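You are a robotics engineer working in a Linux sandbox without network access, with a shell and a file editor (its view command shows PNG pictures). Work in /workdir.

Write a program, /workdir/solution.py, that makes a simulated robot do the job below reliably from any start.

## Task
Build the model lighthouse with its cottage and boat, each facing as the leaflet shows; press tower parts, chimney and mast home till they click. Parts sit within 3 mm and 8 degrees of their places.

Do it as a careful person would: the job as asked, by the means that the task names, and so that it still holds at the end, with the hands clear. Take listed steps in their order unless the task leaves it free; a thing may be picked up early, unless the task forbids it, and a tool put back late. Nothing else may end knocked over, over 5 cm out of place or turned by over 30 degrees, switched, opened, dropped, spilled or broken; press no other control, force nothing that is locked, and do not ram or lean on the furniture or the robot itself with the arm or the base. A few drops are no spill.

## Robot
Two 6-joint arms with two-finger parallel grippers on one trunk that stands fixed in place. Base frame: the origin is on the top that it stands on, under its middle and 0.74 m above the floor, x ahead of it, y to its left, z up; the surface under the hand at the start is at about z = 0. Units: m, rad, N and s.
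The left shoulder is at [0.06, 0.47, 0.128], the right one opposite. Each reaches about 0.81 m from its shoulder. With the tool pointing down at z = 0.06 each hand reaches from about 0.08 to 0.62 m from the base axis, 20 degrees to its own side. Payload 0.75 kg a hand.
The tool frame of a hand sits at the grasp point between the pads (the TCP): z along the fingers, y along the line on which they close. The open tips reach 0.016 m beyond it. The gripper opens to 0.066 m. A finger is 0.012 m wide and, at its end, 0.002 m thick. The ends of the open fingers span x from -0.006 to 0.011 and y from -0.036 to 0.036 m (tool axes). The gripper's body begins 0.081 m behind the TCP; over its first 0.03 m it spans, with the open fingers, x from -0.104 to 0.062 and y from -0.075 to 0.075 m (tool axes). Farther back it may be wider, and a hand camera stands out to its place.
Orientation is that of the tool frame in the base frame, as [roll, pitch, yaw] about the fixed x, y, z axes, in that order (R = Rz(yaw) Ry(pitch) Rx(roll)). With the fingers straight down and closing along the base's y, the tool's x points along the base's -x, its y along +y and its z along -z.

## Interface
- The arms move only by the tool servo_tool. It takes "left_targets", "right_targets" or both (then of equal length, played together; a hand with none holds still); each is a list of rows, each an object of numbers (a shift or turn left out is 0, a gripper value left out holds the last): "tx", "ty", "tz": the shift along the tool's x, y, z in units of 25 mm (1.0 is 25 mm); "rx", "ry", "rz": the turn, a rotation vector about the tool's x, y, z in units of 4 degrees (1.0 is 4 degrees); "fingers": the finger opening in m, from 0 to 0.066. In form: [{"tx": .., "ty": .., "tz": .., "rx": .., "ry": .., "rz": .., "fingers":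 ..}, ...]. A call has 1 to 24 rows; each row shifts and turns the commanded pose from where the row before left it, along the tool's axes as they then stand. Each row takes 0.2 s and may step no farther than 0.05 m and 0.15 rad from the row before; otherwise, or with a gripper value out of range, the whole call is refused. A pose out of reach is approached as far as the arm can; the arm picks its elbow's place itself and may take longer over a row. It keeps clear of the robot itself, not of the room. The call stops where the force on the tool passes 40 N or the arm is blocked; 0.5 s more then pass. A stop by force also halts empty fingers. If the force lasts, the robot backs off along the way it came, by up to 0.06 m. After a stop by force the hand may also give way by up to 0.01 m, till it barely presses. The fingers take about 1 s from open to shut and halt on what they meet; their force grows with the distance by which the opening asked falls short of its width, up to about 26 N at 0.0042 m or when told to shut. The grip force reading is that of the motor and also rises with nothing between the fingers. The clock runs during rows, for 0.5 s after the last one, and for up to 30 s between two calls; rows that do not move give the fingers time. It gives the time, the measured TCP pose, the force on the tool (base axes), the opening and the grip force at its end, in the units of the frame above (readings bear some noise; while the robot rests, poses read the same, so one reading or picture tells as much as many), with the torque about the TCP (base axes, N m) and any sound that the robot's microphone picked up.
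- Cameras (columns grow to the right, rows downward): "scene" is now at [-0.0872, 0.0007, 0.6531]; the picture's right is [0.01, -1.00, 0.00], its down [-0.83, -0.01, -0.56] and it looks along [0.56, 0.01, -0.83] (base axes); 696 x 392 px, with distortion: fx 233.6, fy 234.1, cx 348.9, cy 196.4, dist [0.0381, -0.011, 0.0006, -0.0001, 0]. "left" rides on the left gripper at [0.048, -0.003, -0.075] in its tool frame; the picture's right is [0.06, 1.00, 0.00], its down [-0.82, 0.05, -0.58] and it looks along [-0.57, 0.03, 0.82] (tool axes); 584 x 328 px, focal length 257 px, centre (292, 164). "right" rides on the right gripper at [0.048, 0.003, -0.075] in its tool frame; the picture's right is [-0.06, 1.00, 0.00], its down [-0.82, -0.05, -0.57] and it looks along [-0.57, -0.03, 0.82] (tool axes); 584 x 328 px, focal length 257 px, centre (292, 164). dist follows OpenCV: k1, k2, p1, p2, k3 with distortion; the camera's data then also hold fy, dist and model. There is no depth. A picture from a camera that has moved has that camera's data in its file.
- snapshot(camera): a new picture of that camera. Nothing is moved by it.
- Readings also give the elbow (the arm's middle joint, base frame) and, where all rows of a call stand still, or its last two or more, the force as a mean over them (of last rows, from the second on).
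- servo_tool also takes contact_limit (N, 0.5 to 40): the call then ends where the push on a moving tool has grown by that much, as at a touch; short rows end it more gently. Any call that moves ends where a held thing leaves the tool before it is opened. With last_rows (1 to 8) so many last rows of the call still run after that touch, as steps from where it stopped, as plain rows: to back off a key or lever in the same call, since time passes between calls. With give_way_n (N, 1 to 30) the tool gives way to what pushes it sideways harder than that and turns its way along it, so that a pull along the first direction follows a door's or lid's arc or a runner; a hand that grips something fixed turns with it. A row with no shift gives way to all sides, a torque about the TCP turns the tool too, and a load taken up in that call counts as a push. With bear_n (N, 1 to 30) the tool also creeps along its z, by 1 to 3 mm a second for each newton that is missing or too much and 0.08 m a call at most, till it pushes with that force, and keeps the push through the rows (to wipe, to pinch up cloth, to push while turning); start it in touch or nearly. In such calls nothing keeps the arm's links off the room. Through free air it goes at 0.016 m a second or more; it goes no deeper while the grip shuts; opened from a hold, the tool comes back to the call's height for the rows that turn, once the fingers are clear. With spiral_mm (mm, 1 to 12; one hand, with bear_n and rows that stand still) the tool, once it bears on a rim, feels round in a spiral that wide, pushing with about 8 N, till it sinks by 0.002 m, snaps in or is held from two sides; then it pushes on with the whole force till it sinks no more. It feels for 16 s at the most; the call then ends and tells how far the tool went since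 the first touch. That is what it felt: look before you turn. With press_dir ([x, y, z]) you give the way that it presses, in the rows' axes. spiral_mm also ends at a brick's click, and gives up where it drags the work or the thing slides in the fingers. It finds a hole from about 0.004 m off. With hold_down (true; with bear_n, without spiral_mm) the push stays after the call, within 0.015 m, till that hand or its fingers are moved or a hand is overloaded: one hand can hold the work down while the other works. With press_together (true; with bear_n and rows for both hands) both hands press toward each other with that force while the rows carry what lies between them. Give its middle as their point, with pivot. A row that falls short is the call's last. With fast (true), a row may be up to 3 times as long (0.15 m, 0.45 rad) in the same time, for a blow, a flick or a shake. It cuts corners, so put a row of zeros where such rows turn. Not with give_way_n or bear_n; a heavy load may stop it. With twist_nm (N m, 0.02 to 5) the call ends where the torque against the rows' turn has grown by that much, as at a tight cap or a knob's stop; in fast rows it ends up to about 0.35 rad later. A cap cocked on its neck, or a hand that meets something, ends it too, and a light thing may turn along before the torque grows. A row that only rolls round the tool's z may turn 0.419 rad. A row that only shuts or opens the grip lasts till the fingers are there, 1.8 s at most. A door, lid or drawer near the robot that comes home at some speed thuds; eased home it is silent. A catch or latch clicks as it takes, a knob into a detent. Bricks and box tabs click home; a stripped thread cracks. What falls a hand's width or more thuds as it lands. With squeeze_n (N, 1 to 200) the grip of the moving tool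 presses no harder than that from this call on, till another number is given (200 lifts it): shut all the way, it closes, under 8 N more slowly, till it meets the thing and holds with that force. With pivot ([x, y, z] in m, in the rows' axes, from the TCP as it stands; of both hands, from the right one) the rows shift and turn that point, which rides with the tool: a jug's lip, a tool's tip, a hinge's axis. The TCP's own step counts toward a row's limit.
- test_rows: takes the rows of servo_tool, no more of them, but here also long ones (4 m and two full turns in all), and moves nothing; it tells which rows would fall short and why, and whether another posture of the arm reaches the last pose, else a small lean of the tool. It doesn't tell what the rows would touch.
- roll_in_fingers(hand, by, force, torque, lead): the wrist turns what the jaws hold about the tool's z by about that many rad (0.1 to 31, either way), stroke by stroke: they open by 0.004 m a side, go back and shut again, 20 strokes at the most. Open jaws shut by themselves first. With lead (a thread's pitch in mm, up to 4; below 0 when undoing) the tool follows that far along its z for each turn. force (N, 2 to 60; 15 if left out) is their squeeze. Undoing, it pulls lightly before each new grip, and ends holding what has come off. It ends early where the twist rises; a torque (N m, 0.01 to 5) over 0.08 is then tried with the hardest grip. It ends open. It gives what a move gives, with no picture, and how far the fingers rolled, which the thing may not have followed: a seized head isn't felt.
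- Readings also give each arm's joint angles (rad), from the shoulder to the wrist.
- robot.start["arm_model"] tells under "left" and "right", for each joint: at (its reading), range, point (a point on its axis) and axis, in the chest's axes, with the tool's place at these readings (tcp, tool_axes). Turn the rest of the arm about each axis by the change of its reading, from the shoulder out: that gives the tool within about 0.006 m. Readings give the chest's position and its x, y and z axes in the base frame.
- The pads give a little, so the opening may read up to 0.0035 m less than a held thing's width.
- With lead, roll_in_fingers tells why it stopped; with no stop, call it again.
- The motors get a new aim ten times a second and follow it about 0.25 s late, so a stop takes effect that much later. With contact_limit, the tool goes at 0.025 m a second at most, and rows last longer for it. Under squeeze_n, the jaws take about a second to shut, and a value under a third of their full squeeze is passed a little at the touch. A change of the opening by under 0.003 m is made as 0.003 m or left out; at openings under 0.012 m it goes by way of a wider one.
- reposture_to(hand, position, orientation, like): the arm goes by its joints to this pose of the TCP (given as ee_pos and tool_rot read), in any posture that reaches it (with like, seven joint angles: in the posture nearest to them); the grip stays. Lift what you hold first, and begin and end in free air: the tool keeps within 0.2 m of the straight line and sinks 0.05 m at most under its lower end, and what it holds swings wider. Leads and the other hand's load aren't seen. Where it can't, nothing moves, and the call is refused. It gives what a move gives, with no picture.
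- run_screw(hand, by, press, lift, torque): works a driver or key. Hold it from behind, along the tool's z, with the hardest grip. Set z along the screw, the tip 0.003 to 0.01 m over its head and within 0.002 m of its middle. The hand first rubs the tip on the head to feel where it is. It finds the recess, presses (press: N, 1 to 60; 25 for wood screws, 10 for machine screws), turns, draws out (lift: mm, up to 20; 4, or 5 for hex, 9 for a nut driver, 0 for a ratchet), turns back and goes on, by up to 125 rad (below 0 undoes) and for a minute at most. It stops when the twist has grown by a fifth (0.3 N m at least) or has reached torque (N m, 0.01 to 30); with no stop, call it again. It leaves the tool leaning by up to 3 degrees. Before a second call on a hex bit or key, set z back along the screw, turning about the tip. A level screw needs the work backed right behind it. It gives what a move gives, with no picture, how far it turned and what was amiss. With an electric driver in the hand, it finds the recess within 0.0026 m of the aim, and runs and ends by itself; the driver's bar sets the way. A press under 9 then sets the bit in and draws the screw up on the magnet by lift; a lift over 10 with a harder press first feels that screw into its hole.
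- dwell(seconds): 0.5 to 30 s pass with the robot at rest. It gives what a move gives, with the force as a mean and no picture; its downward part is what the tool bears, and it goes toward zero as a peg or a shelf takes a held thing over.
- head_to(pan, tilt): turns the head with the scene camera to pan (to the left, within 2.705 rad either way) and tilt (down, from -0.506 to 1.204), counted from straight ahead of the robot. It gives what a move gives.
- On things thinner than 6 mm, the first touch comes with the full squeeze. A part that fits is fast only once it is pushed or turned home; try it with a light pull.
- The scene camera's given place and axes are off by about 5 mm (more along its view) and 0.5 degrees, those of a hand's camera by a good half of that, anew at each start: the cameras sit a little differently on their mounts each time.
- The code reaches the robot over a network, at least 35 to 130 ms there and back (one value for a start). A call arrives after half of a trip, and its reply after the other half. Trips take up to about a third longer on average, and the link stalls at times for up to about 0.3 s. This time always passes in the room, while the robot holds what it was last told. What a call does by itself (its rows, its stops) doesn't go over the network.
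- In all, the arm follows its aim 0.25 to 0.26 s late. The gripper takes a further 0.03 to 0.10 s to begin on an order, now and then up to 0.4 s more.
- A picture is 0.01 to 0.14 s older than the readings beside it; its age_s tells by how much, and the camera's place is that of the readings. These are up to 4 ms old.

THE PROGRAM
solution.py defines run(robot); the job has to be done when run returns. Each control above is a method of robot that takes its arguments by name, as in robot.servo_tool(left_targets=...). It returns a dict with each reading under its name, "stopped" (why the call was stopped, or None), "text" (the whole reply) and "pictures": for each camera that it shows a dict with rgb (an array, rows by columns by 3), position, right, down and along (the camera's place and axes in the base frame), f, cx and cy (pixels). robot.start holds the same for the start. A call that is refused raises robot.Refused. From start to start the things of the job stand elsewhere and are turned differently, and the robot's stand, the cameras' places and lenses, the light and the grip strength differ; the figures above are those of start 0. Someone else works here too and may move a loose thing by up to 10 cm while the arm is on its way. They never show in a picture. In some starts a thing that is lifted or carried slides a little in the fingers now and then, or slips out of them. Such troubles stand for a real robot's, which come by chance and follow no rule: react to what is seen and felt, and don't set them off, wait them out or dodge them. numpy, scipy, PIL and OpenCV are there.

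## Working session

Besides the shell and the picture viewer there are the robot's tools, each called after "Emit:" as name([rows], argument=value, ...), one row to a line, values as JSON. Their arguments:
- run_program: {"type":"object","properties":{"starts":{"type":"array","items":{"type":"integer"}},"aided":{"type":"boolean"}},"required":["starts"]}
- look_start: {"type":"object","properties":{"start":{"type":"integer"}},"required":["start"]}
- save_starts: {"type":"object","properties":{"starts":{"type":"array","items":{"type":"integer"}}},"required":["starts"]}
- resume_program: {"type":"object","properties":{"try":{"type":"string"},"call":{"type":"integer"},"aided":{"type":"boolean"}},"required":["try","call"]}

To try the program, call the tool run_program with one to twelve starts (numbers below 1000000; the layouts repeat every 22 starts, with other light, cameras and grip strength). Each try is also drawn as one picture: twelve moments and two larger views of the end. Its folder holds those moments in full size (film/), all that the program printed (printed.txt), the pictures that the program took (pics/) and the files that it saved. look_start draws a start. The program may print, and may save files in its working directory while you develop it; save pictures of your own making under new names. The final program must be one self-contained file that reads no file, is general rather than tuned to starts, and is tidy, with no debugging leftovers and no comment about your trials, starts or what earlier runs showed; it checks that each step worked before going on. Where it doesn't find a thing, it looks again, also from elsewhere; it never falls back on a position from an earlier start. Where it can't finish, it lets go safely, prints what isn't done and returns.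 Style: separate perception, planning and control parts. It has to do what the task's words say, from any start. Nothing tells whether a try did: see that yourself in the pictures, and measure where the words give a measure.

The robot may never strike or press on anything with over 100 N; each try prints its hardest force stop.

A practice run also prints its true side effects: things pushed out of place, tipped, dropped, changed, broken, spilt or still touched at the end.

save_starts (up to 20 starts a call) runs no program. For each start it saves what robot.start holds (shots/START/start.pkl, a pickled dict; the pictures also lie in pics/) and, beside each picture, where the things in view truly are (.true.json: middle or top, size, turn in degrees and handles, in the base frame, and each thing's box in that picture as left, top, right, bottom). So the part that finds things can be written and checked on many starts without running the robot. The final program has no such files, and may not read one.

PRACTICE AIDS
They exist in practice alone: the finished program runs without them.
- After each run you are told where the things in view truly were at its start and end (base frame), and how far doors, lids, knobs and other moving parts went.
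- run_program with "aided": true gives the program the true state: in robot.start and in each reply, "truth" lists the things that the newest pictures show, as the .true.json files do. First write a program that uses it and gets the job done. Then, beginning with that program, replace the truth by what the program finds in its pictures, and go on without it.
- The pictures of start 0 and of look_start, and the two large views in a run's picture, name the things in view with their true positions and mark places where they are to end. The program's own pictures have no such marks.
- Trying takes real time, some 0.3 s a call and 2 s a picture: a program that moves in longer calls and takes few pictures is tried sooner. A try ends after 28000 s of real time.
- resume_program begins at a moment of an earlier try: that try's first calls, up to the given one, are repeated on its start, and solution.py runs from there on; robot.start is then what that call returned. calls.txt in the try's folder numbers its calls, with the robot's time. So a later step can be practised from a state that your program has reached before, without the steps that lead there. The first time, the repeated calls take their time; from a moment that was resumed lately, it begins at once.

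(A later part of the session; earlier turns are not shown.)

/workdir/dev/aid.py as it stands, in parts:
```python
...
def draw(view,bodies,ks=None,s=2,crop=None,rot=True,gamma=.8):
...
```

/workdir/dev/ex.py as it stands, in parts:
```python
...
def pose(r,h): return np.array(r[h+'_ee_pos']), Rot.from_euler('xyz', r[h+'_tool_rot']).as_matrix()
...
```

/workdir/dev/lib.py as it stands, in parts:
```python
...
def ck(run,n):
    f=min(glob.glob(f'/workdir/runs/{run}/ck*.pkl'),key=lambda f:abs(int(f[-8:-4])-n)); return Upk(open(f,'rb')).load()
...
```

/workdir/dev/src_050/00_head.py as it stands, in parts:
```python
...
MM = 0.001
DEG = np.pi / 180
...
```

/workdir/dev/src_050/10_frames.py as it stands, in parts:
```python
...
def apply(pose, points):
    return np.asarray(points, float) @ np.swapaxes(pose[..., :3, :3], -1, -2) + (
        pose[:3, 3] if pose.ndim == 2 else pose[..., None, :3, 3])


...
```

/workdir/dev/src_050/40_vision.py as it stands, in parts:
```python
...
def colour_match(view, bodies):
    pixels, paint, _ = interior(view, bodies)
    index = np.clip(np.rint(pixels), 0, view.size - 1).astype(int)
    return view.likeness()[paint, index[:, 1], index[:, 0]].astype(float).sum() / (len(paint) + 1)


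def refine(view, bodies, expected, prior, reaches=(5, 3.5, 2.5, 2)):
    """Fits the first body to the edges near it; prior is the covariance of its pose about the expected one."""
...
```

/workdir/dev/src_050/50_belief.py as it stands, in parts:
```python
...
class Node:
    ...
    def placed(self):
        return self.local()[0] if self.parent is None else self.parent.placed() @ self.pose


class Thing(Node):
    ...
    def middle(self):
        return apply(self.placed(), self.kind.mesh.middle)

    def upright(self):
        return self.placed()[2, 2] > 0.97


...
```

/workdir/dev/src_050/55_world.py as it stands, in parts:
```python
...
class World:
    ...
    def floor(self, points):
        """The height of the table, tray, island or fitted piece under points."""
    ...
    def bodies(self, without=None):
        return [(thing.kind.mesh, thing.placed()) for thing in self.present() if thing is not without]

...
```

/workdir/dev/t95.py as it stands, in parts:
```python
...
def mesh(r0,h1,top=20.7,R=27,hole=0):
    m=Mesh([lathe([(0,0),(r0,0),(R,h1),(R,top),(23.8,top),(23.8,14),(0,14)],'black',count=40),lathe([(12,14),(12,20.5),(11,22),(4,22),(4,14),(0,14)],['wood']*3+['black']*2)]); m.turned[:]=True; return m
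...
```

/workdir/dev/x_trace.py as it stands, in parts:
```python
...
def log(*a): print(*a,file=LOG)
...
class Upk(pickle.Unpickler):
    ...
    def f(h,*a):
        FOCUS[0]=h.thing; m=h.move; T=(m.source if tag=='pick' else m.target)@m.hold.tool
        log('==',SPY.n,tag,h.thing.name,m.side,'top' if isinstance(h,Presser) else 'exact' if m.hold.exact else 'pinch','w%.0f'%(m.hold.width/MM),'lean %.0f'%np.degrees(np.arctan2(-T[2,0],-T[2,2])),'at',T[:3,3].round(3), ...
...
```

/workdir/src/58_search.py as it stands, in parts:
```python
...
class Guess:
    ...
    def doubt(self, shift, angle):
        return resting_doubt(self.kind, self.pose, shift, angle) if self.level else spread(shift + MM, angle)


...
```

View /tmp/m.png

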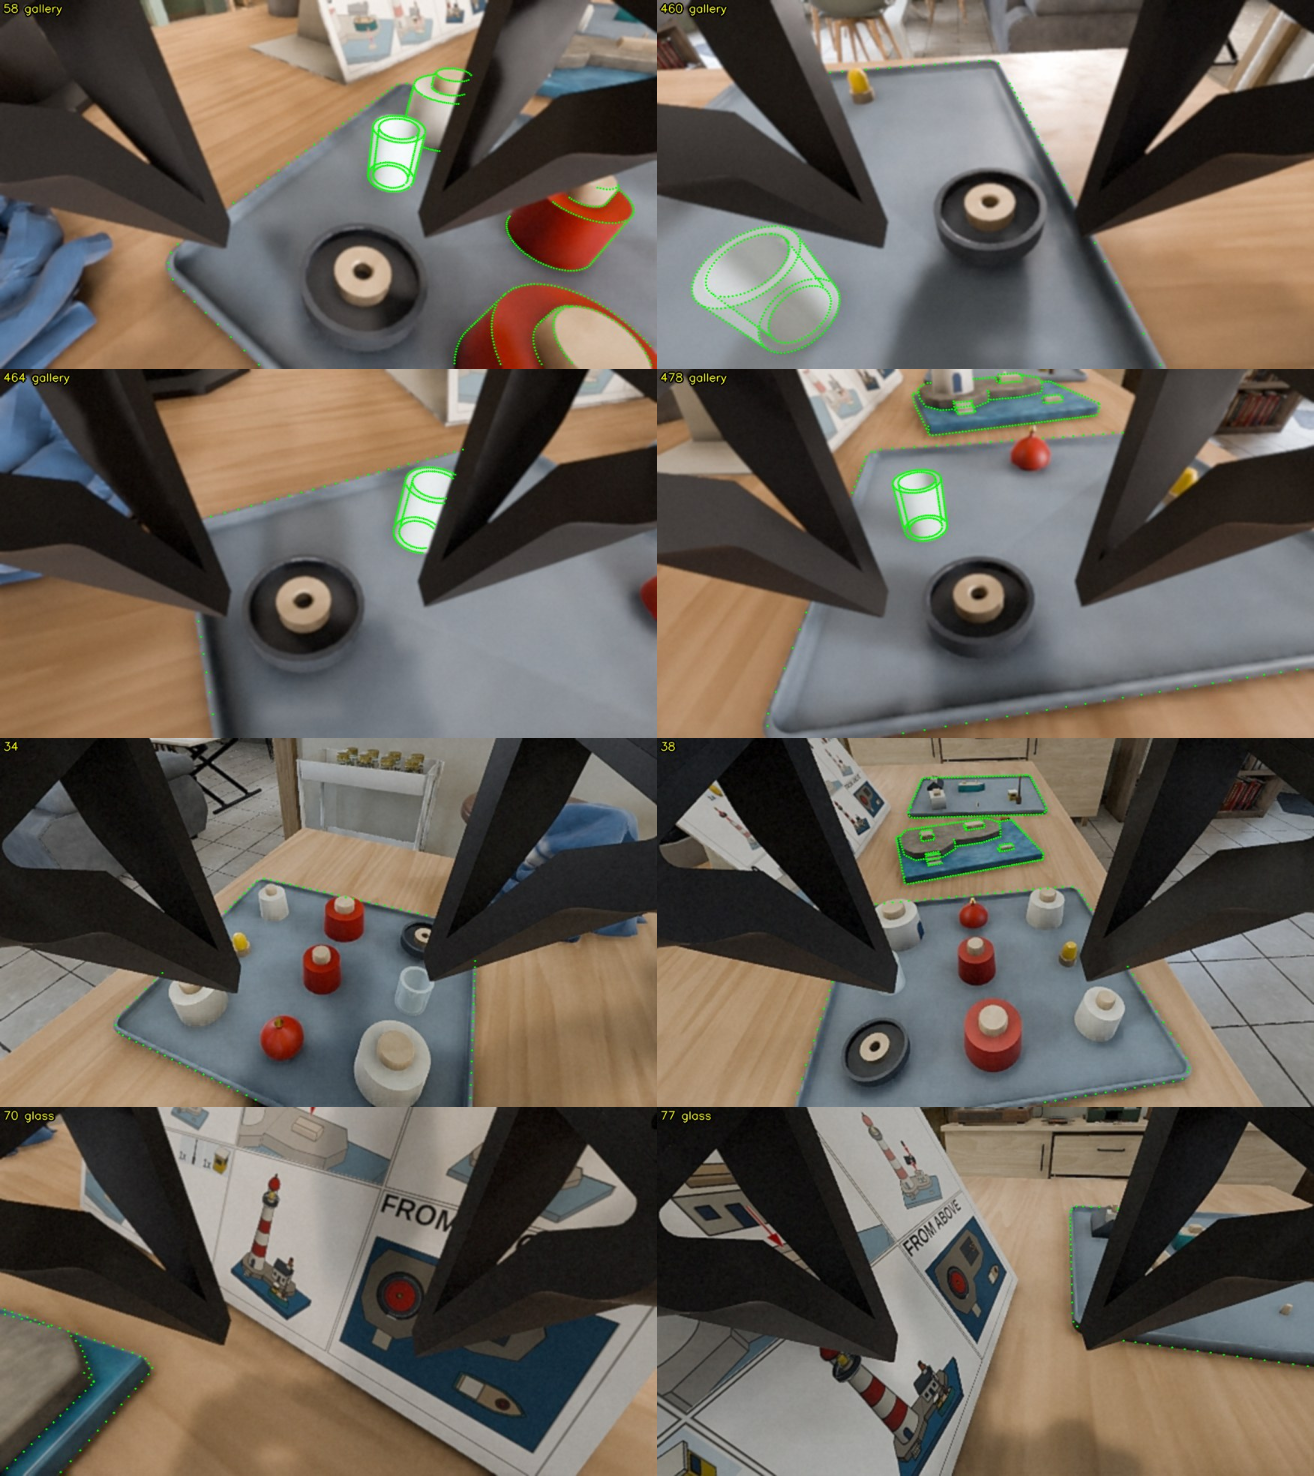

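```bash
cd /workdir && cat dev/lib.py; ls runs/056_start185/ck0[0-5]*; cat > dev/t110.py <<'E'
exec(open('/workdir/dev/lib.py').read())
for n in (58,455,464,471,478):
    try: job=ck('056_start185',n)
    except Exception as e: print(n,e); continue
    w=job.world; t=w.things['gallery']; P=t.placed()
    print(n,t.middle().round(4),'up',P[:3,2].round(3),t.upright(),'floor',w.floor(t.middle()[None]),'tray',w.things['second tray'].placed()[:3,3].round(4))
E
export OMP_NUM_THREADS=1 OPENBLAS_NUM_THREADS=1; python3 dev/t110.py; cat src/40_vision.py
```

```text
"""loads src/*.py for offline work"""
import sys,glob,pickle,json,time,os
for _f in sorted(glob.glob('/workdir/src/*.py')): exec(compile(open(_f).read(),_f,'exec'))
exec(compile(open('/workdir/dev/aid.py').read(),'/workdir/dev/aid.py','exec'))
class Upk(pickle.Unpickler):
    def persistent_load(s,p):
        a,b=p.split(':'); return KINDS[b] if a=='kind' else None if a=='robot' else globals()[b]
def ck(run,n):
    f=min(glob.glob(f'/workdir/runs/{run}/ck*.pkl'),key=lambda f:abs(int(f[-8:-4])-n)); return Upk(open(f,'rb')).load()
def lean_of(T): return np.degrees(np.arctan2(-T[...,2,0],-T[...,2,2]))
def describe(st):
    out=''
    for ph in range(2):
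        for side in SIDES:
            c=st.costs[side]; ok=np.isfinite(c)
            if ok.any(): i=c.argmin(); out+=' %s %s n%d best %.0f lean %d az %d%s;'%('chk' if ph else 'ik',side[0],ok.sum(),c[i],lean_of(st.tools[i]),np.degrees(heading(st.tools[i]))+180,'' if st.holds[st.hold[i]].exact else ' pinch')
        if not ph: st.check()
    return out
def plot(w,spots=(),name='/workdir/pics/a.png',s=700):
    g=w.ground; X,Y=np.mgrid[0.9:0.0:-1/s,0.75:-0.75:-1/s]; P=np.c_[X.ravel(),Y.ravel(),0*X.ravel()]
    im=np.where(g.firm(P,0)[:,None],np.where((g.room[g.cells(P)]==0)[:,None],(200,120,120),(200,220,240)),(90,90,90)).reshape(*X.shape,3).astype('u1')
    px=lambda p:np.c_[(0.75-p[:,1])*s,(0.9-p[:,0])*s].astype('i4')
    for t in w.present(): cv2.polylines(im,[cv2.convexHull(px(apply(t.placed(),t.kind.mesh.hull)))],True,(0,0,0),1)
    for sh in SHOULDER.values():
        for r in(.65,.72): cv2.circle(im,tuple(px(sh[None])[0].tolist()),int(r*s),(0,160,0),1)
    for i,p in enumerate(spots): c=tuple(px(p[None])[0].tolist()); cv2.circle(im,c,3,(0,0,255),-1); cv2.putText(im,str(i),c,0,.4,(0,0,255),1)
    return im
runs/056_start185/ck0058.pkl
runs/056_start185/ck0130.pkl
runs/056_start185/ck0180.pkl
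runs/056_start185/ck0243.pkl
runs/056_start185/ck0288.pkl
runs/056_start185/ck0332.pkl
runs/056_start185/ck0376.pkl
runs/056_start185/ck0414.pkl
runs/056_start185/ck0455.pkl
runs/056_start185/ck0464.pkl
runs/056_start185/ck0471.pkl
runs/056_start185/ck0478.pkl
runs/056_start185/ck0536.pkl
runs/056_start185/ck0583.pkl
58 [ 0.463 -0.39   0.007] up [ 0.023  0.028 -0.999] False floor [0.004] tray [ 0.53  -0.305 -0.001]
455 [ 0.462 -0.39   0.008] up [ 0.023  0.027 -0.999] False floor [0.004] tray [ 0.529 -0.305 -0.001]
464 [ 0.457 -0.396  0.008] up [ 0.018 -0.016 -1.   ] False floor [0.004] tray [ 0.529 -0.305 -0.001]
471 [ 0.466 -0.397  0.015] up [ 0.207 -0.168 -0.964] False floor [0.004] tray [ 0.529 -0.305 -0.001]
478 [ 0.469 -0.4    0.013] up [-0.167  0.114 -0.979] False floor [0.004] tray [ 0.529 -0.305 -0.001]
# ======================================================================================
# Perception: pictures
# ======================================================================================

WORKSPACE = np.array([(0.43, 0), (0.37, 0.62)])    # the middle and the half sizes of the ground that the arms work on
SURE_FIT, GOOD_FIT, POOR_FIT = 0.5, 0.4, 0.25    # so much of a body's edges is found where it should be
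GLANCING = 0.45    # the edges of doors and windows mislead when they are seen less squarely than this
SHOWING_THROUGH = 0.6    # so much of the edges of a clear body is plain to see
CAST_PLAY = np.array([0.03, 0.03, 0.25])    # by so much a camera's colour cast and brightness differ from picture to picture


class View:
    """One picture, with the pose of its camera and the bodies (mesh, pose) that are expected in it."""

    def __init__(self, picture, casts=None):
        self.casts = [] if casts is None else casts    # the colour casts found in this camera's pictures so far
        rgb = np.asarray(picture["rgb"])
        self.focal, self.centre = picture["f"], np.array([picture["cx"], picture["cy"]]) - 0.5
        if "dist" in picture:
            lens = np.array([[self.focal, 0, self.centre[0]], [0, picture["fy"], self.centre[1]], [0, 0, 1]])
            ideal = lens.copy()
            ideal[1, 1] = self.focal
            rgb = cv2.undistort(rgb, lens, np.array(picture["dist"], float), None, ideal)
        self.image = cv2.GaussianBlur(rgb.astype("f4"), (0, 0), 0.6)
        self.size = np.array(rgb.shape[1::-1])
        axes = np.c_[picture["right"], picture["down"], picture["along"]]
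        self.pose = frame(picture["position"], Rotation.from_matrix(axes).as_matrix())
        self.usable = np.pad(np.ones(self.size[::-1] - 6, bool), 3)
        self.maps = {}

    def project(self, seen):
        """Pixels of points in the camera's frame."""
        return seen[..., :2] / np.maximum(seen[..., 2:], 1e-4) * self.focal + self.centre

    def pixels(self, points):
        return self.project(apply(inverse(self.pose), points))

    def rays(self, pixels):
        return np.concatenate([(pixels - self.centre) / self.focal, np.ones_like(pixels[..., :1])], -1)

    def lookup(self, table, pixels):
        index = np.clip(np.rint(pixels), 0, self.size - 1).astype(int)
        return table[index[..., 1], index[..., 0]]

    def colours(self, pixels):
        pixels = pixels.astype("f4")
        return cv2.remap(self.image, pixels[..., 0], pixels[..., 1], cv2.INTER_LINEAR, borderMode=cv2.BORDER_REPLICATE)

    def slopes(self):
        """For each of eight directions, how clear an edge runs across it at each pixel (0 to 1)."""
        if "slopes" not in self.maps:
            smooth = cv2.GaussianBlur(self.image, (0, 0), 0.8)
            across, down = (cv2.Sobel(smooth, -1, *order) / 8 for order in ((1, 0), (0, 1)))
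            sizes = np.array([contrast(across * np.float32(np.cos(a)) + down * np.float32(np.sin(a)), smooth)
                              for a in np.arange(8) * np.pi / 8])
            clear = np.tanh(sizes / 0.07) * (sizes / (sizes.max(0) + 1e-6)) ** 3 * self.usable
            self.maps["slopes"] = np.moveaxis(clear, 0, -1).astype("f4")
        return self.maps["slopes"]

    def ground(self, pixels):
        """Where the rays of pixels meet the table's plane."""
        rays = self.rays(pixels) @ self.pose[:3, :3].T
        return self.pose[:3, 3] - rays * (self.pose[2, 3] / np.minimum(rays[..., 2:], -1e-3))

    def tones(self):
        """The picture in the palette's terms, balanced so that the table and the trays have their usual colours."""
        if "tones" not in self.maps:
            logs = np.log(self.image + 8)
            tones = np.stack([logs[..., 0] - logs[..., 1], logs[..., 2] - logs[..., 1], logs.mean(-1)], -1)
            pixels = np.mgrid[:self.size[0]:4, :self.size[1]:4].reshape(2, -1).T
            pixels = pixels[in_workspace(self.ground(pixels)) & self.lookup(self.usable, pixels)]
            offsets = np.vstack([self.lookup(tones, pixels) - PALETTE[name][:3] for name in ("table", "tray")])
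            cast = np.zeros(3)
            for width in (2, 1.5, 1, 1):
                weights = np.exp(-0.5 * (((offsets - cast) / (0.05, 0.05, 0.3) / width) ** 2).sum(1))
                cast = weights @ offsets / (weights.sum() + 5)
            self.casts.append(cast)
            usual = np.median(self.casts, 0)
            self.maps["tones"] = (tones - np.clip(cast, usual - CAST_PLAY, usual + CAST_PLAY)).astype("f4")
        return self.maps["tones"]

    def likeness(self):
        """For each material and pixel, how much more the pixel looks like it than like the bare ground (0 to 1)."""
        if "likeness" not in self.maps:
            odds = np.array([likelihood(self.tones(), material) for material in range(len(MATERIALS))], "f4")
            ground = odds[:3].sum(0) - odds * (np.arange(len(odds)) < 3)[:, None, None]
            self.maps["likeness"] = (odds / (odds + ground + 1e-6)).astype("f2")
        return self.maps["likeness"]

    def cover(self, clouds, margin=0):
        """The pixels inside the convex hulls of clouds of points."""
        covered = np.zeros(self.usable.shape, "u1")
        for cloud in clouds:
            seen = apply(inverse(self.pose), cloud)
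            if seen[:, 2].max() > 0.02:
                pixels = self.project(np.c_[seen[:, :2], np.maximum(seen[:, 2], 0.005)])
                cv2.fillConvexPoly(covered, cv2.convexHull(np.rint(pixels).astype("i4")), 1)
        return cv2.dilate(covered, np.ones((2 * margin + 1,) * 2, "u1")) > 0

    def cast(self, bodies, pixels):
        """Depth, index of the body and material that each pixel shows."""
        rays, to_camera = self.rays(pixels), inverse(self.pose)
        depth, which, paint = np.full(len(rays), 9.0), np.full(len(rays), -1), np.zeros(len(rays), int)
        for index, (mesh, pose) in enumerate(bodies):
            corners, chosen = apply(to_camera @ pose, mesh.corners), np.arange(len(rays))
            if corners[:, 2].min() > 0.005:
                box = self.project(corners)
                chosen = np.flatnonzero(((pixels >= box.min(0)) & (pixels <= box.max(0))).all(1))
            if not len(chosen) or corners[:, 2].max() < 0.005:
                continue
            facing = np.flatnonzero((mesh.normals @ (to_camera @ pose)[:3, :3].T * corners[mesh.faces[:, 0]]).sum(1) < 0)
            if not len(facing):
                continue
            triangles = corners[mesh.faces[facing].T]
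            walls = np.cross(triangles, np.roll(triangles, -1, 0))
            sides = rays[chosen] @ np.swapaxes(walls, 1, 2)
            volume = (walls[0] * triangles[2]).sum(1)
            hits = np.where(sides.max(0) <= 0, volume / np.minimum(sides.sum(0), -1e-20), 9.0)
            first, nearest = hits.argmin(1), hits.min(1)
            nearer = nearest < depth[chosen]
            hit = chosen[nearer]
            depth[hit], which[hit], paint[hit] = nearest[nearer], index, mesh.paint[facing[first[nearer]]]
        return depth, which, paint

    def outline(self, bodies, most=160):
        """Points on the visible edges of the first body, or None."""
        mesh, pose = bodies[0]
        relative = inverse(self.pose) @ pose
        corners = apply(relative, mesh.corners)
        squareness = -(mesh.normals @ relative[:3, :3].T * unit(corners[mesh.faces[:, 0]])).sum(1)
        facing = (squareness > GLANCING * (mesh.paint == PANE))[mesh.sides]
        shown = np.flatnonzero(((facing[:, 0] != facing[:, 1]) | (mesh.crease & (facing[:, 0] | mesh.clear)))
                               & (corners[mesh.edges][..., 2].max(1) > 0.02))
        if not len(shown):
            return None
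        start, end = corners[mesh.edges[shown].T]
        lengths = norm(np.cross(unit(start), unit(end))) * self.focal
        total = np.r_[0, np.cumsum(lengths)]
        gap = np.clip(total[-1] / most / 1.5, 1.5, 9)
        marks = np.arange(gap / 2, total[-1], gap)
        edge = np.searchsorted(total, marks) - 1
        points = start[edge] + (end - start)[edge] * ((marks - total[edge]) / lengths[edge])[:, None]
        inside = (points[:, 2] > 0.02) & self.lookup(self.usable, self.project(points))
        points, edge = points[inside], edge[inside]
        pixels = self.project(points)
        normals = unit(self.project(points + unit(end - start)[edge] * 1e-4) - pixels)[:, ::-1] * (-1, 1)
        depth, which, paint = (found.reshape(3, -1) for found in self.cast(
            bodies, np.vstack([pixels, pixels - 1.2 * normals, pixels + 1.2 * normals])))
        sharp = (np.abs(depth[1] - depth[2]) > 0.006) | facing[shown[edge]].all(1)
        distinct = (paint[1] != paint[2]) | (sharp & (not mesh.soft))
        keep = (depth[0] > points[:, 2] - 0.0008) & (which[1:] == 0).any(0) & distinct
        if mesh.clear:
            keep = self.cast(bodies[1:], pixels)[0] > points[:, 2] - 0.0008
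        keep[keep] = ~repeats(pixels[keep], normals[keep], gap)
        if keep.sum() < 8:
            return None
        off = np.abs(depth[1:] - points[:, 2])
        flip = (which[1] != 0) | ((which[2] == 0) & (off[1] < off[0]))
        return Outline(apply(inverse(relative), points[keep]), np.where(flip[:, None], -normals, normals)[keep],
                       mesh.turned[shown[edge]][keep], gap * keep.sum() / total[-1] * (1 + 2 * mesh.soft), gap)

    def find_edges(self, pixels, outline, reach):
        """For each pixel, how far along its normal the edge lies in the picture, and how clear it is."""
        steps = np.arange(-reach - 1, reach + 1.01, 0.5)
        line = pixels[:, None] + outline.normals[:, None] * steps[:, None]
        along = outline.normals[:, None, ::-1] * (1, -1)
        colours = (self.colours(line) + self.colours(line + along) + self.colours(line - along)) / 3
        strength = contrast(colours[:, 2:] - colours[:, :-2], colours[:, 1:-1])
        peak = ((strength[:, 1:-1] >= strength[:, :-2]) & (strength[:, 1:-1] > strength[:, 2:])
                & self.lookup(self.usable, line[:, 2:-2]))
        steps = steps[2:-2]
        merit = peak * np.tanh(strength[:, 1:-1] / 0.25) * np.exp(-0.5 * (steps / (0.7 * reach)) ** 2)
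        best, rows = merit.argmax(1), np.arange(len(pixels))
        before, top, after = (strength[rows, best + k] for k in range(3))
        offsets = steps[best] + 0.25 * (before - after) / np.minimum(before - 2 * top + after, -1e-6)
        weights = (merit.max(1) > 0) * np.clip((top - 0.03) / 0.1, 0, 1)
        return np.where(weights > 0, offsets, 0), weights

    def sensitivity(self, pose, outline, direction=None):
        """How far an outline's pixels move along their normals, or a given direction, when the body's pose is nudged."""
        normals = outline.normals if direction is None else np.tile(direction, (len(outline.points), 1))
        arms, axis = outline.points @ pose[:3, :3].T, pose[:3, 2]
        seen = apply(inverse(self.pose), arms + pose[:3, 3])
        push = np.c_[normals, -(normals * seen[:, :2]).sum(1) / seen[:, 2]] * self.focal / seen[:, 2:]
        push = push @ self.pose[:3, :3].T
        twist = np.cross(arms, push)
        return np.c_[push, twist - np.outer(twist @ axis * outline.turned, axis)]

    def bias(self, mesh, pose, outline):
        """The covariance of the error that all edges of one fit share, as they are blurred and drawn roughly."""
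        middle = apply(pose, outline.points).mean(0)
        sight = middle - self.pose[:3, 3]
        distance, size = norm(sight), norm(outline.points - outline.points.mean(0)).mean()
        slip = 0.2 * distance / self.focal + (1 if mesh.soft else 0.1) * MM
        covariance = spread(slip, slip / size)
        covariance[:3, :3] += np.outer(sight, sight) * (slip / size) ** 2
        back = lever(pose[:3, 3] - middle)
        return back @ covariance @ back.T


def likelihood(tones, material):
    """How likely tones are for a material (an index, or one for each tone); the tails are heavy."""
    entry = np.array(list(PALETTE.values()), "f4")[material]
    distance = (((tones - entry[..., :3]) / entry[..., 3:]) ** 2).sum(-1)
    return (1 + distance / 8) ** -5.5 / entry[..., 3:].prod(-1)


def in_workspace(points):
    return (np.abs(points[..., :2] - WORKSPACE[0]) < WORKSPACE[1]).all(-1)


def ground_grid(step):
    (x, y), (depth, width) = WORKSPACE
    return np.mgrid[x - depth:x + depth:step, y - width:y + width:step, 0:1].reshape(3, -1).T


def repeats(pixels, normals, gap):
    """Which points of an outline lie on a stretch of edge that an earlier point stands for."""
    offsets = pixels[:, None] - pixels
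    across = np.abs((offsets * normals).sum(-1))
    along = np.abs((offsets * normals[:, ::-1] * (1, -1)).sum(-1))
    return np.tril((across < 1.5) & (along < 0.55 * gap) & (np.abs(normals @ normals.T) > 0.9), -1).any(1)


def contrast(change, colour):
    """The size of a change of colour relative to the brightness; a change of hue counts more than one of shade."""
    shade = (change * unit(colour + 12)).sum(-1) ** 2
    return np.sqrt(0.5 * shade + 4 * np.maximum((change ** 2).sum(-1) - shade, 0)) / (colour.mean(-1) + 30)


@dataclass
class Outline:
    points: np.ndarray      # in the body's frame
    normals: np.ndarray     # in the picture, outward
    turned: np.ndarray      # whether a point's edge stays where it is when the body turns about its axis
    share: float            # how much of the body's edges is in sight
    gap: float              # pixels from point to point


@dataclass
class Fit:
    pose: np.ndarray
    information: np.ndarray
    quality: float
    outline: Outline


def interior(view, bodies, count=300):
    """A grid of the usable pixels that show the first body, with their materials and the area that each stands for."""
    box = view.pixels(apply(bodies[0][1], bodies[0][0].hull))
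    low, high = np.clip(box.min(0), 0, view.size), np.clip(box.max(0), 0, view.size)
    step = max(np.sqrt(np.prod(high - low) / count), 1)
    pixels = np.mgrid[low[0]:high[0]:step, low[1]:high[1]:step].reshape(2, -1).T
    pixels = pixels[view.lookup(view.usable, pixels)]
    _, which, paint = view.cast(bodies, pixels)
    return pixels[which == 0], paint[which == 0], step ** 2


def colour_match(view, bodies):
    pixels, paint, _ = interior(view, bodies)
    index = np.clip(np.rint(pixels), 0, view.size - 1).astype(int)
    return view.likeness()[paint, index[:, 1], index[:, 0]].astype(float).sum() / (len(paint) + 1)


def refine(view, bodies, expected, prior, reaches=(5, 3.5, 2.5, 2)):
    """Fits the first body to the edges near it; prior is the covariance of its pose about the expected one."""
    (mesh, pose), others = bodies[0], list(bodies[1:])
    stiffness = np.linalg.inv(prior)
    outline = None
    for stage, reach in enumerate(reaches):
        if stage % 2 == 0:
            outline = view.outline([(mesh, pose)] + others)
            if outline is None:
                return None
        pixels = view.pixels(apply(pose, outline.points))
        offsets, clear = view.find_edges(pixels, outline, reach)
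        goals = (pixels * outline.normals).sum(1) + offsets
        for _ in range(3):
            misses = goals - (view.pixels(apply(pose, outline.points)) * outline.normals).sum(1)
            matrix = view.sensitivity(pose, outline)
            weights = clear / (1 + (misses / (0.3 * reach)) ** 2) * min(outline.gap / 3, 1.5)
            information = matrix.T @ (matrix * weights[:, None])
            pose = nudge(pose, np.linalg.solve(information + stiffness,
                                               matrix.T @ (weights * misses) + stiffness @ difference(expected, pose)))
    quality = np.mean(clear * np.exp(-0.5 * (misses / 0.9) ** 2)) / (SHOWING_THROUGH if mesh.clear else 1)
    return Fit(pose, information, float(quality), outline)


def slide(view, pose, outline, prior, span):
    """Slides the outline over the picture; gives the best score and the pose that goes with it."""
    pick = np.linspace(0, len(outline.points) - 1, min(len(outline.points), 70)).astype(int)
    points, normals = outline.points[pick], outline.normals[pick]
    pixels = view.pixels(apply(pose, points))
    matrices = [view.sensitivity(pose, outline, axis)[pick] for axis in np.eye(2)]
    mean = np.array([matrix.mean(0) for matrix in matrices])
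    blur = mean @ prior @ mean.T + np.eye(2)
    marks = np.arange(-span, span + 1, 2 if span > 12 else 1)
    shifts = np.stack(np.meshgrid(marks, marks), -1).reshape(-1, 2)
    distance = (shifts @ np.linalg.inv(blur) * shifts).sum(1)
    shifts, distance = shifts[distance < 16], distance[distance < 16]
    index = np.clip(np.rint(pixels).astype(int) + shifts[:, None], 0, view.size - 1)
    direction = np.rint(np.arctan2(normals[:, 1], normals[:, 0]) * 8 / np.pi).astype(int) % 8
    scores = view.slopes()[index[..., 1], index[..., 0], direction].mean(1) - 0.004 * distance
    best, matrix = scores.argmax(), np.vstack(matrices)
    step = np.linalg.solve(matrix.T @ matrix + np.linalg.inv(prior), matrix.T @ np.repeat(shifts[best], len(points)))
    return scores[best], nudge(pose, step)


def register(view, bodies, prior, outline):
    """Fits the first body, searching as widely as the prior asks."""
    mesh, expected = bodies[0]
    matrix = view.sensitivity(expected, outline)
    doubt = np.sqrt(np.percentile((matrix @ prior * matrix).sum(1), 90))
    if doubt < 1.8:
        return refine(view, bodies, expected, prior)
    moves = np.array([view.sensitivity(expected, outline, axis) for axis in np.eye(2)])
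    root = np.linalg.cholesky(prior)
    _, sizes, modes = np.linalg.svd((moves - moves.mean(1, keepdims=True)).reshape(-1, 6) @ root, full_matrices=False)
    counts = np.minimum(np.rint(sizes[:2] / np.sqrt(len(matrix)) / 1.5), 4).astype(int)
    trials = []
    for a in np.linspace(-2, 2, 2 * counts[0] + 1) * (counts[0] > 0):
        for b in np.linspace(-2, 2, 2 * counts[1] + 1) * (counts[1] > 0):
            if a * a + b * b < 6:
                pose = nudge(expected, root @ (a * modes[0] + b * modes[1]))
                trials.append(slide(view, pose, outline, prior, int(min(3.5 * doubt + 2, 70))))
    trials.sort(key=lambda trial: -trial[0])
    fits = [refine(view, [(mesh, pose)] + list(bodies[1:]), expected, prior) for _, pose in trials[:3] + [(0, expected)]]
    return max(filter(None, fits), key=lambda fit: fit.quality - 0.01 * surprise(difference(fit.pose, expected), prior), default=None)
```

```bash
cd /workdir && export OMP_NUM_THREADS=1 OPENBLAS_NUM_THREADS=1 && cat > /tmp/x.py <<'E'
_gp=guess_places
def guess_places(w,views,kind,resting,allowed,count=3,level=True):
    r=_gp(w,views,kind,resting,allowed,count,level)
    log('recognised-way',len(views),len(resting),' | '.join('%.2f %s up%.2f'%(g.score,apply(g.pose,kind.mesh.middle).round(3),g.pose[2,2]) for g in r[:3]))
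    for g in r[:2]:
        o=w.bodies()
        log('recognised-   ',' '.join('q%.2f c%.2f'%(f.quality,colour_match(v,[(kind.mesh,f.pose)]+o)) for v in views for f in [refine(v,[(kind.mesh,g.pose)]+o,g.pose,g.doubt(3*MM,3*DEG))] if f))
    if r and len(views)>1:
        ims=[draw(v,[(kind.mesh,r[0].pose)]+w.bodies(),[0],s=1.5) for v in views]
        cv2.imwrite('/tmp/rp/g%d_%d.png'%(SPY.n,len(resting)),np.hstack(ims))
    return r
E
X="exec(open('/tmp/x.py').read())" python3 dev/t65.py 056_start185 455 31; ls /tmp/rp; grep -n "gallery" src/20_shapes.py; grep -n "PALETTE" -A22 src/20_shapes.py | head -40
```

```text
== 455 examine gallery [ 0.462 -0.39   0.008]
  look 460 r st 0.99 glass 0.61
  recognised 0.58 True
  look 464 r st 0.99 glass 0.55
  recognised 0.66 True
  examined True
TROUBLE 464 no arm can bring the gallery to its place
== 464 examine gallery [ 0.457 -0.395  0.008]
  look 467 r islan 0.73 st 0.94 glass 0.63
  recognised 0.53 True
  look 471 r st 0.93
  recognised 0.60 True
  examined True
TROUBLE 471 no arm can bring the gallery to its place
== 471 examine gallery [ 0.466 -0.397  0.015]
  look 474 r st 0.94
  recognised 0.52 True
  look 478 r islan 0.74 st 0.94 glass 0.63
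  recognised 0.66 True
  examined True
TROUBLE 478 no arm can bring the gallery to its place
== 478 examine gallery [ 0.469 -0.399  0.013]
  look 481 r islan 0.76 st 0.93 glass 0.65
  recognised 0.60 True
  look 485 r st 0.91
  recognised 0.56 True
  examined True
== 485 pick gallery right exact w54 lean 35 at [ 0.465 -0.396  0.027] q [ 0.45  0.32  2.01 -0.82  0.84  1.9 ]
SystemError: dev cap

029_start1
029_start1.pkl
029_start2
029_start2.pkl
029_start3
029_start3.pkl
029_start5
029_start5.pkl
ck0043.pkl
ck0047.pkl
ck0050.pkl
ck0055.pkl
ck0165.pkl
ck0364.pkl
ck0454.pkl
ck0455.pkl
ck0462.pkl
ck0464.pkl
ck0471.pkl
ck0478.pkl
ck0494.pkl
ck0504.pkl
ck0506.pkl
ck0511.pkl
ck0513.pkl
ck0546.pkl
ck0581.pkl
ck0722.pkl
ck0743.pkl
ck0818.pkl
ck0952.pkl
ck1233.pkl
ck1250.pkl
ck1823.pkl
ck1831.pkl
g464_1.png
g464_2.png
g464_24.png
g471_1.png
g471_2.png
g471_24.png
g478_1.png
g478_2.png
g478_24.png
g485_1.png
g485_2.png
g485_24.png
log.txt
v0460.jpg
v0464.jpg
v0467.jpg
v0471.jpg
v0474.jpg
v0478.jpg
v0481.jpg
v0485.jpg
199:    gallery = [lathe([(0, 0), (17.1, 0), (27, 9), (27, 20.7), (23.8, 20.7), (23.8, 14), (0, 14)], "black", count=40),
211:        Kind("gallery", Mesh(gallery), [drum(17, 0, 22), drum(22, 4, 21), drum(27, 9, 21)], True, "narrow white ring", (0, 0, 34),
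213:        Kind("beacon", Mesh(beacon), [drum(3, 0, 8), drum(7.5, 8, 26)], True, "gallery", (0, 0, 14.2), 6.2, False,
215:        Kind("glass", Mesh(glass, clear=True), [drum(15.6, 0, 38)], True, "gallery", (0, 0, 14), 8, True, ((0, 31, (0, 0, 25), 12),),
5:PALETTE = {    # logarithms of red / green, blue / green and brightness: their means, then their deviations
6-    "none": (0, 0, 4.4, 0.7, 0.6, 0.9),
7-    "table": (0.30, -0.37, 4.58, 0.04, 0.06, 0.25), "tray": (-0.03, 0.03, 4.57, 0.035, 0.03, 0.22),
8-    "white": (0.08, -0.10, 4.93, 0.05, 0.06, 0.3), "wood": (0.15, -0.19, 5.0, 0.05, 0.07, 0.3),
9-    "red": (1.4, -0.5, 3.6, 0.5, 0.3, 0.55), "black": (0, 0.02, 3.6, 0.07, 0.07, 0.33),
10-    "glass": (0, -0.02, 5.05, 0.04, 0.05, 0.17), "yellow": (0.26, -1.2, 4.4, 0.07, 0.45, 0.45),
11-    "brass": (0.31, -1.0, 4.2, 0.1, 0.35, 0.4), "slate": (0.02, -0.01, 4.05, 0.06, 0.05, 0.3),
12-    "teal": (-0.8, 0, 3.8, 0.4, 0.06, 0.35), "brown": (0.36, -0.3, 3.6, 0.12, 0.15, 0.35),
13-    "clay": (0.68, -0.75, 4.25, 0.12, 0.28, 0.38), "navy": (-0.2, 0.22, 3.7, 0.18, 0.14, 0.38),
14-    "sea": (-0.49, 0.18, 4.5, 0.14, 0.05, 0.25), "rock": (0.12, -0.17, 4.68, 0.035, 0.04, 0.2),
15-    "stone": (0.08, -0.09, 4.98, 0.04, 0.04, 0.2), "card": (0.07, -0.11, 4.75, 0.05, 0.07, 0.4)}
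16:MATERIALS = tuple(PALETTE)
17-PANE = MATERIALS.index("navy")
18-
19-
20-def loft(rings, materials):
21-    """A surface through rings of equally many points, as corners, triangles and their materials."""
22-    count = len(rings[0])
23-    if isinstance(materials, str):
24-        materials = [materials] * (len(rings) - 1)
25-    a = (np.arange(len(materials))[:, None] * count + np.arange(count)).ravel()
26-    b = a - a % count + (a + 1) % count
27-    paint = np.repeat([MATERIALS.index(name) for name in materials], count)
28-    return np.vstack(rings), np.r_[np.c_[a, b, b + count], np.c_[a, b + count, a + count]], np.r_[paint, paint]
29-
30-
31-def level(outline, z):
32-    return np.c_[np.asarray(outline, float), np.full(len(outline), z)]
33-
34-
35-def lathe(profile, materials, at=(0, 0), count=36):
36-    angles = np.arange(count) * 2 * np.pi / count
37-    return loft([level(np.c_[np.cos(angles), np.sin(angles)] * radius + at, z) for radius, z in profile], materials)
38-
```

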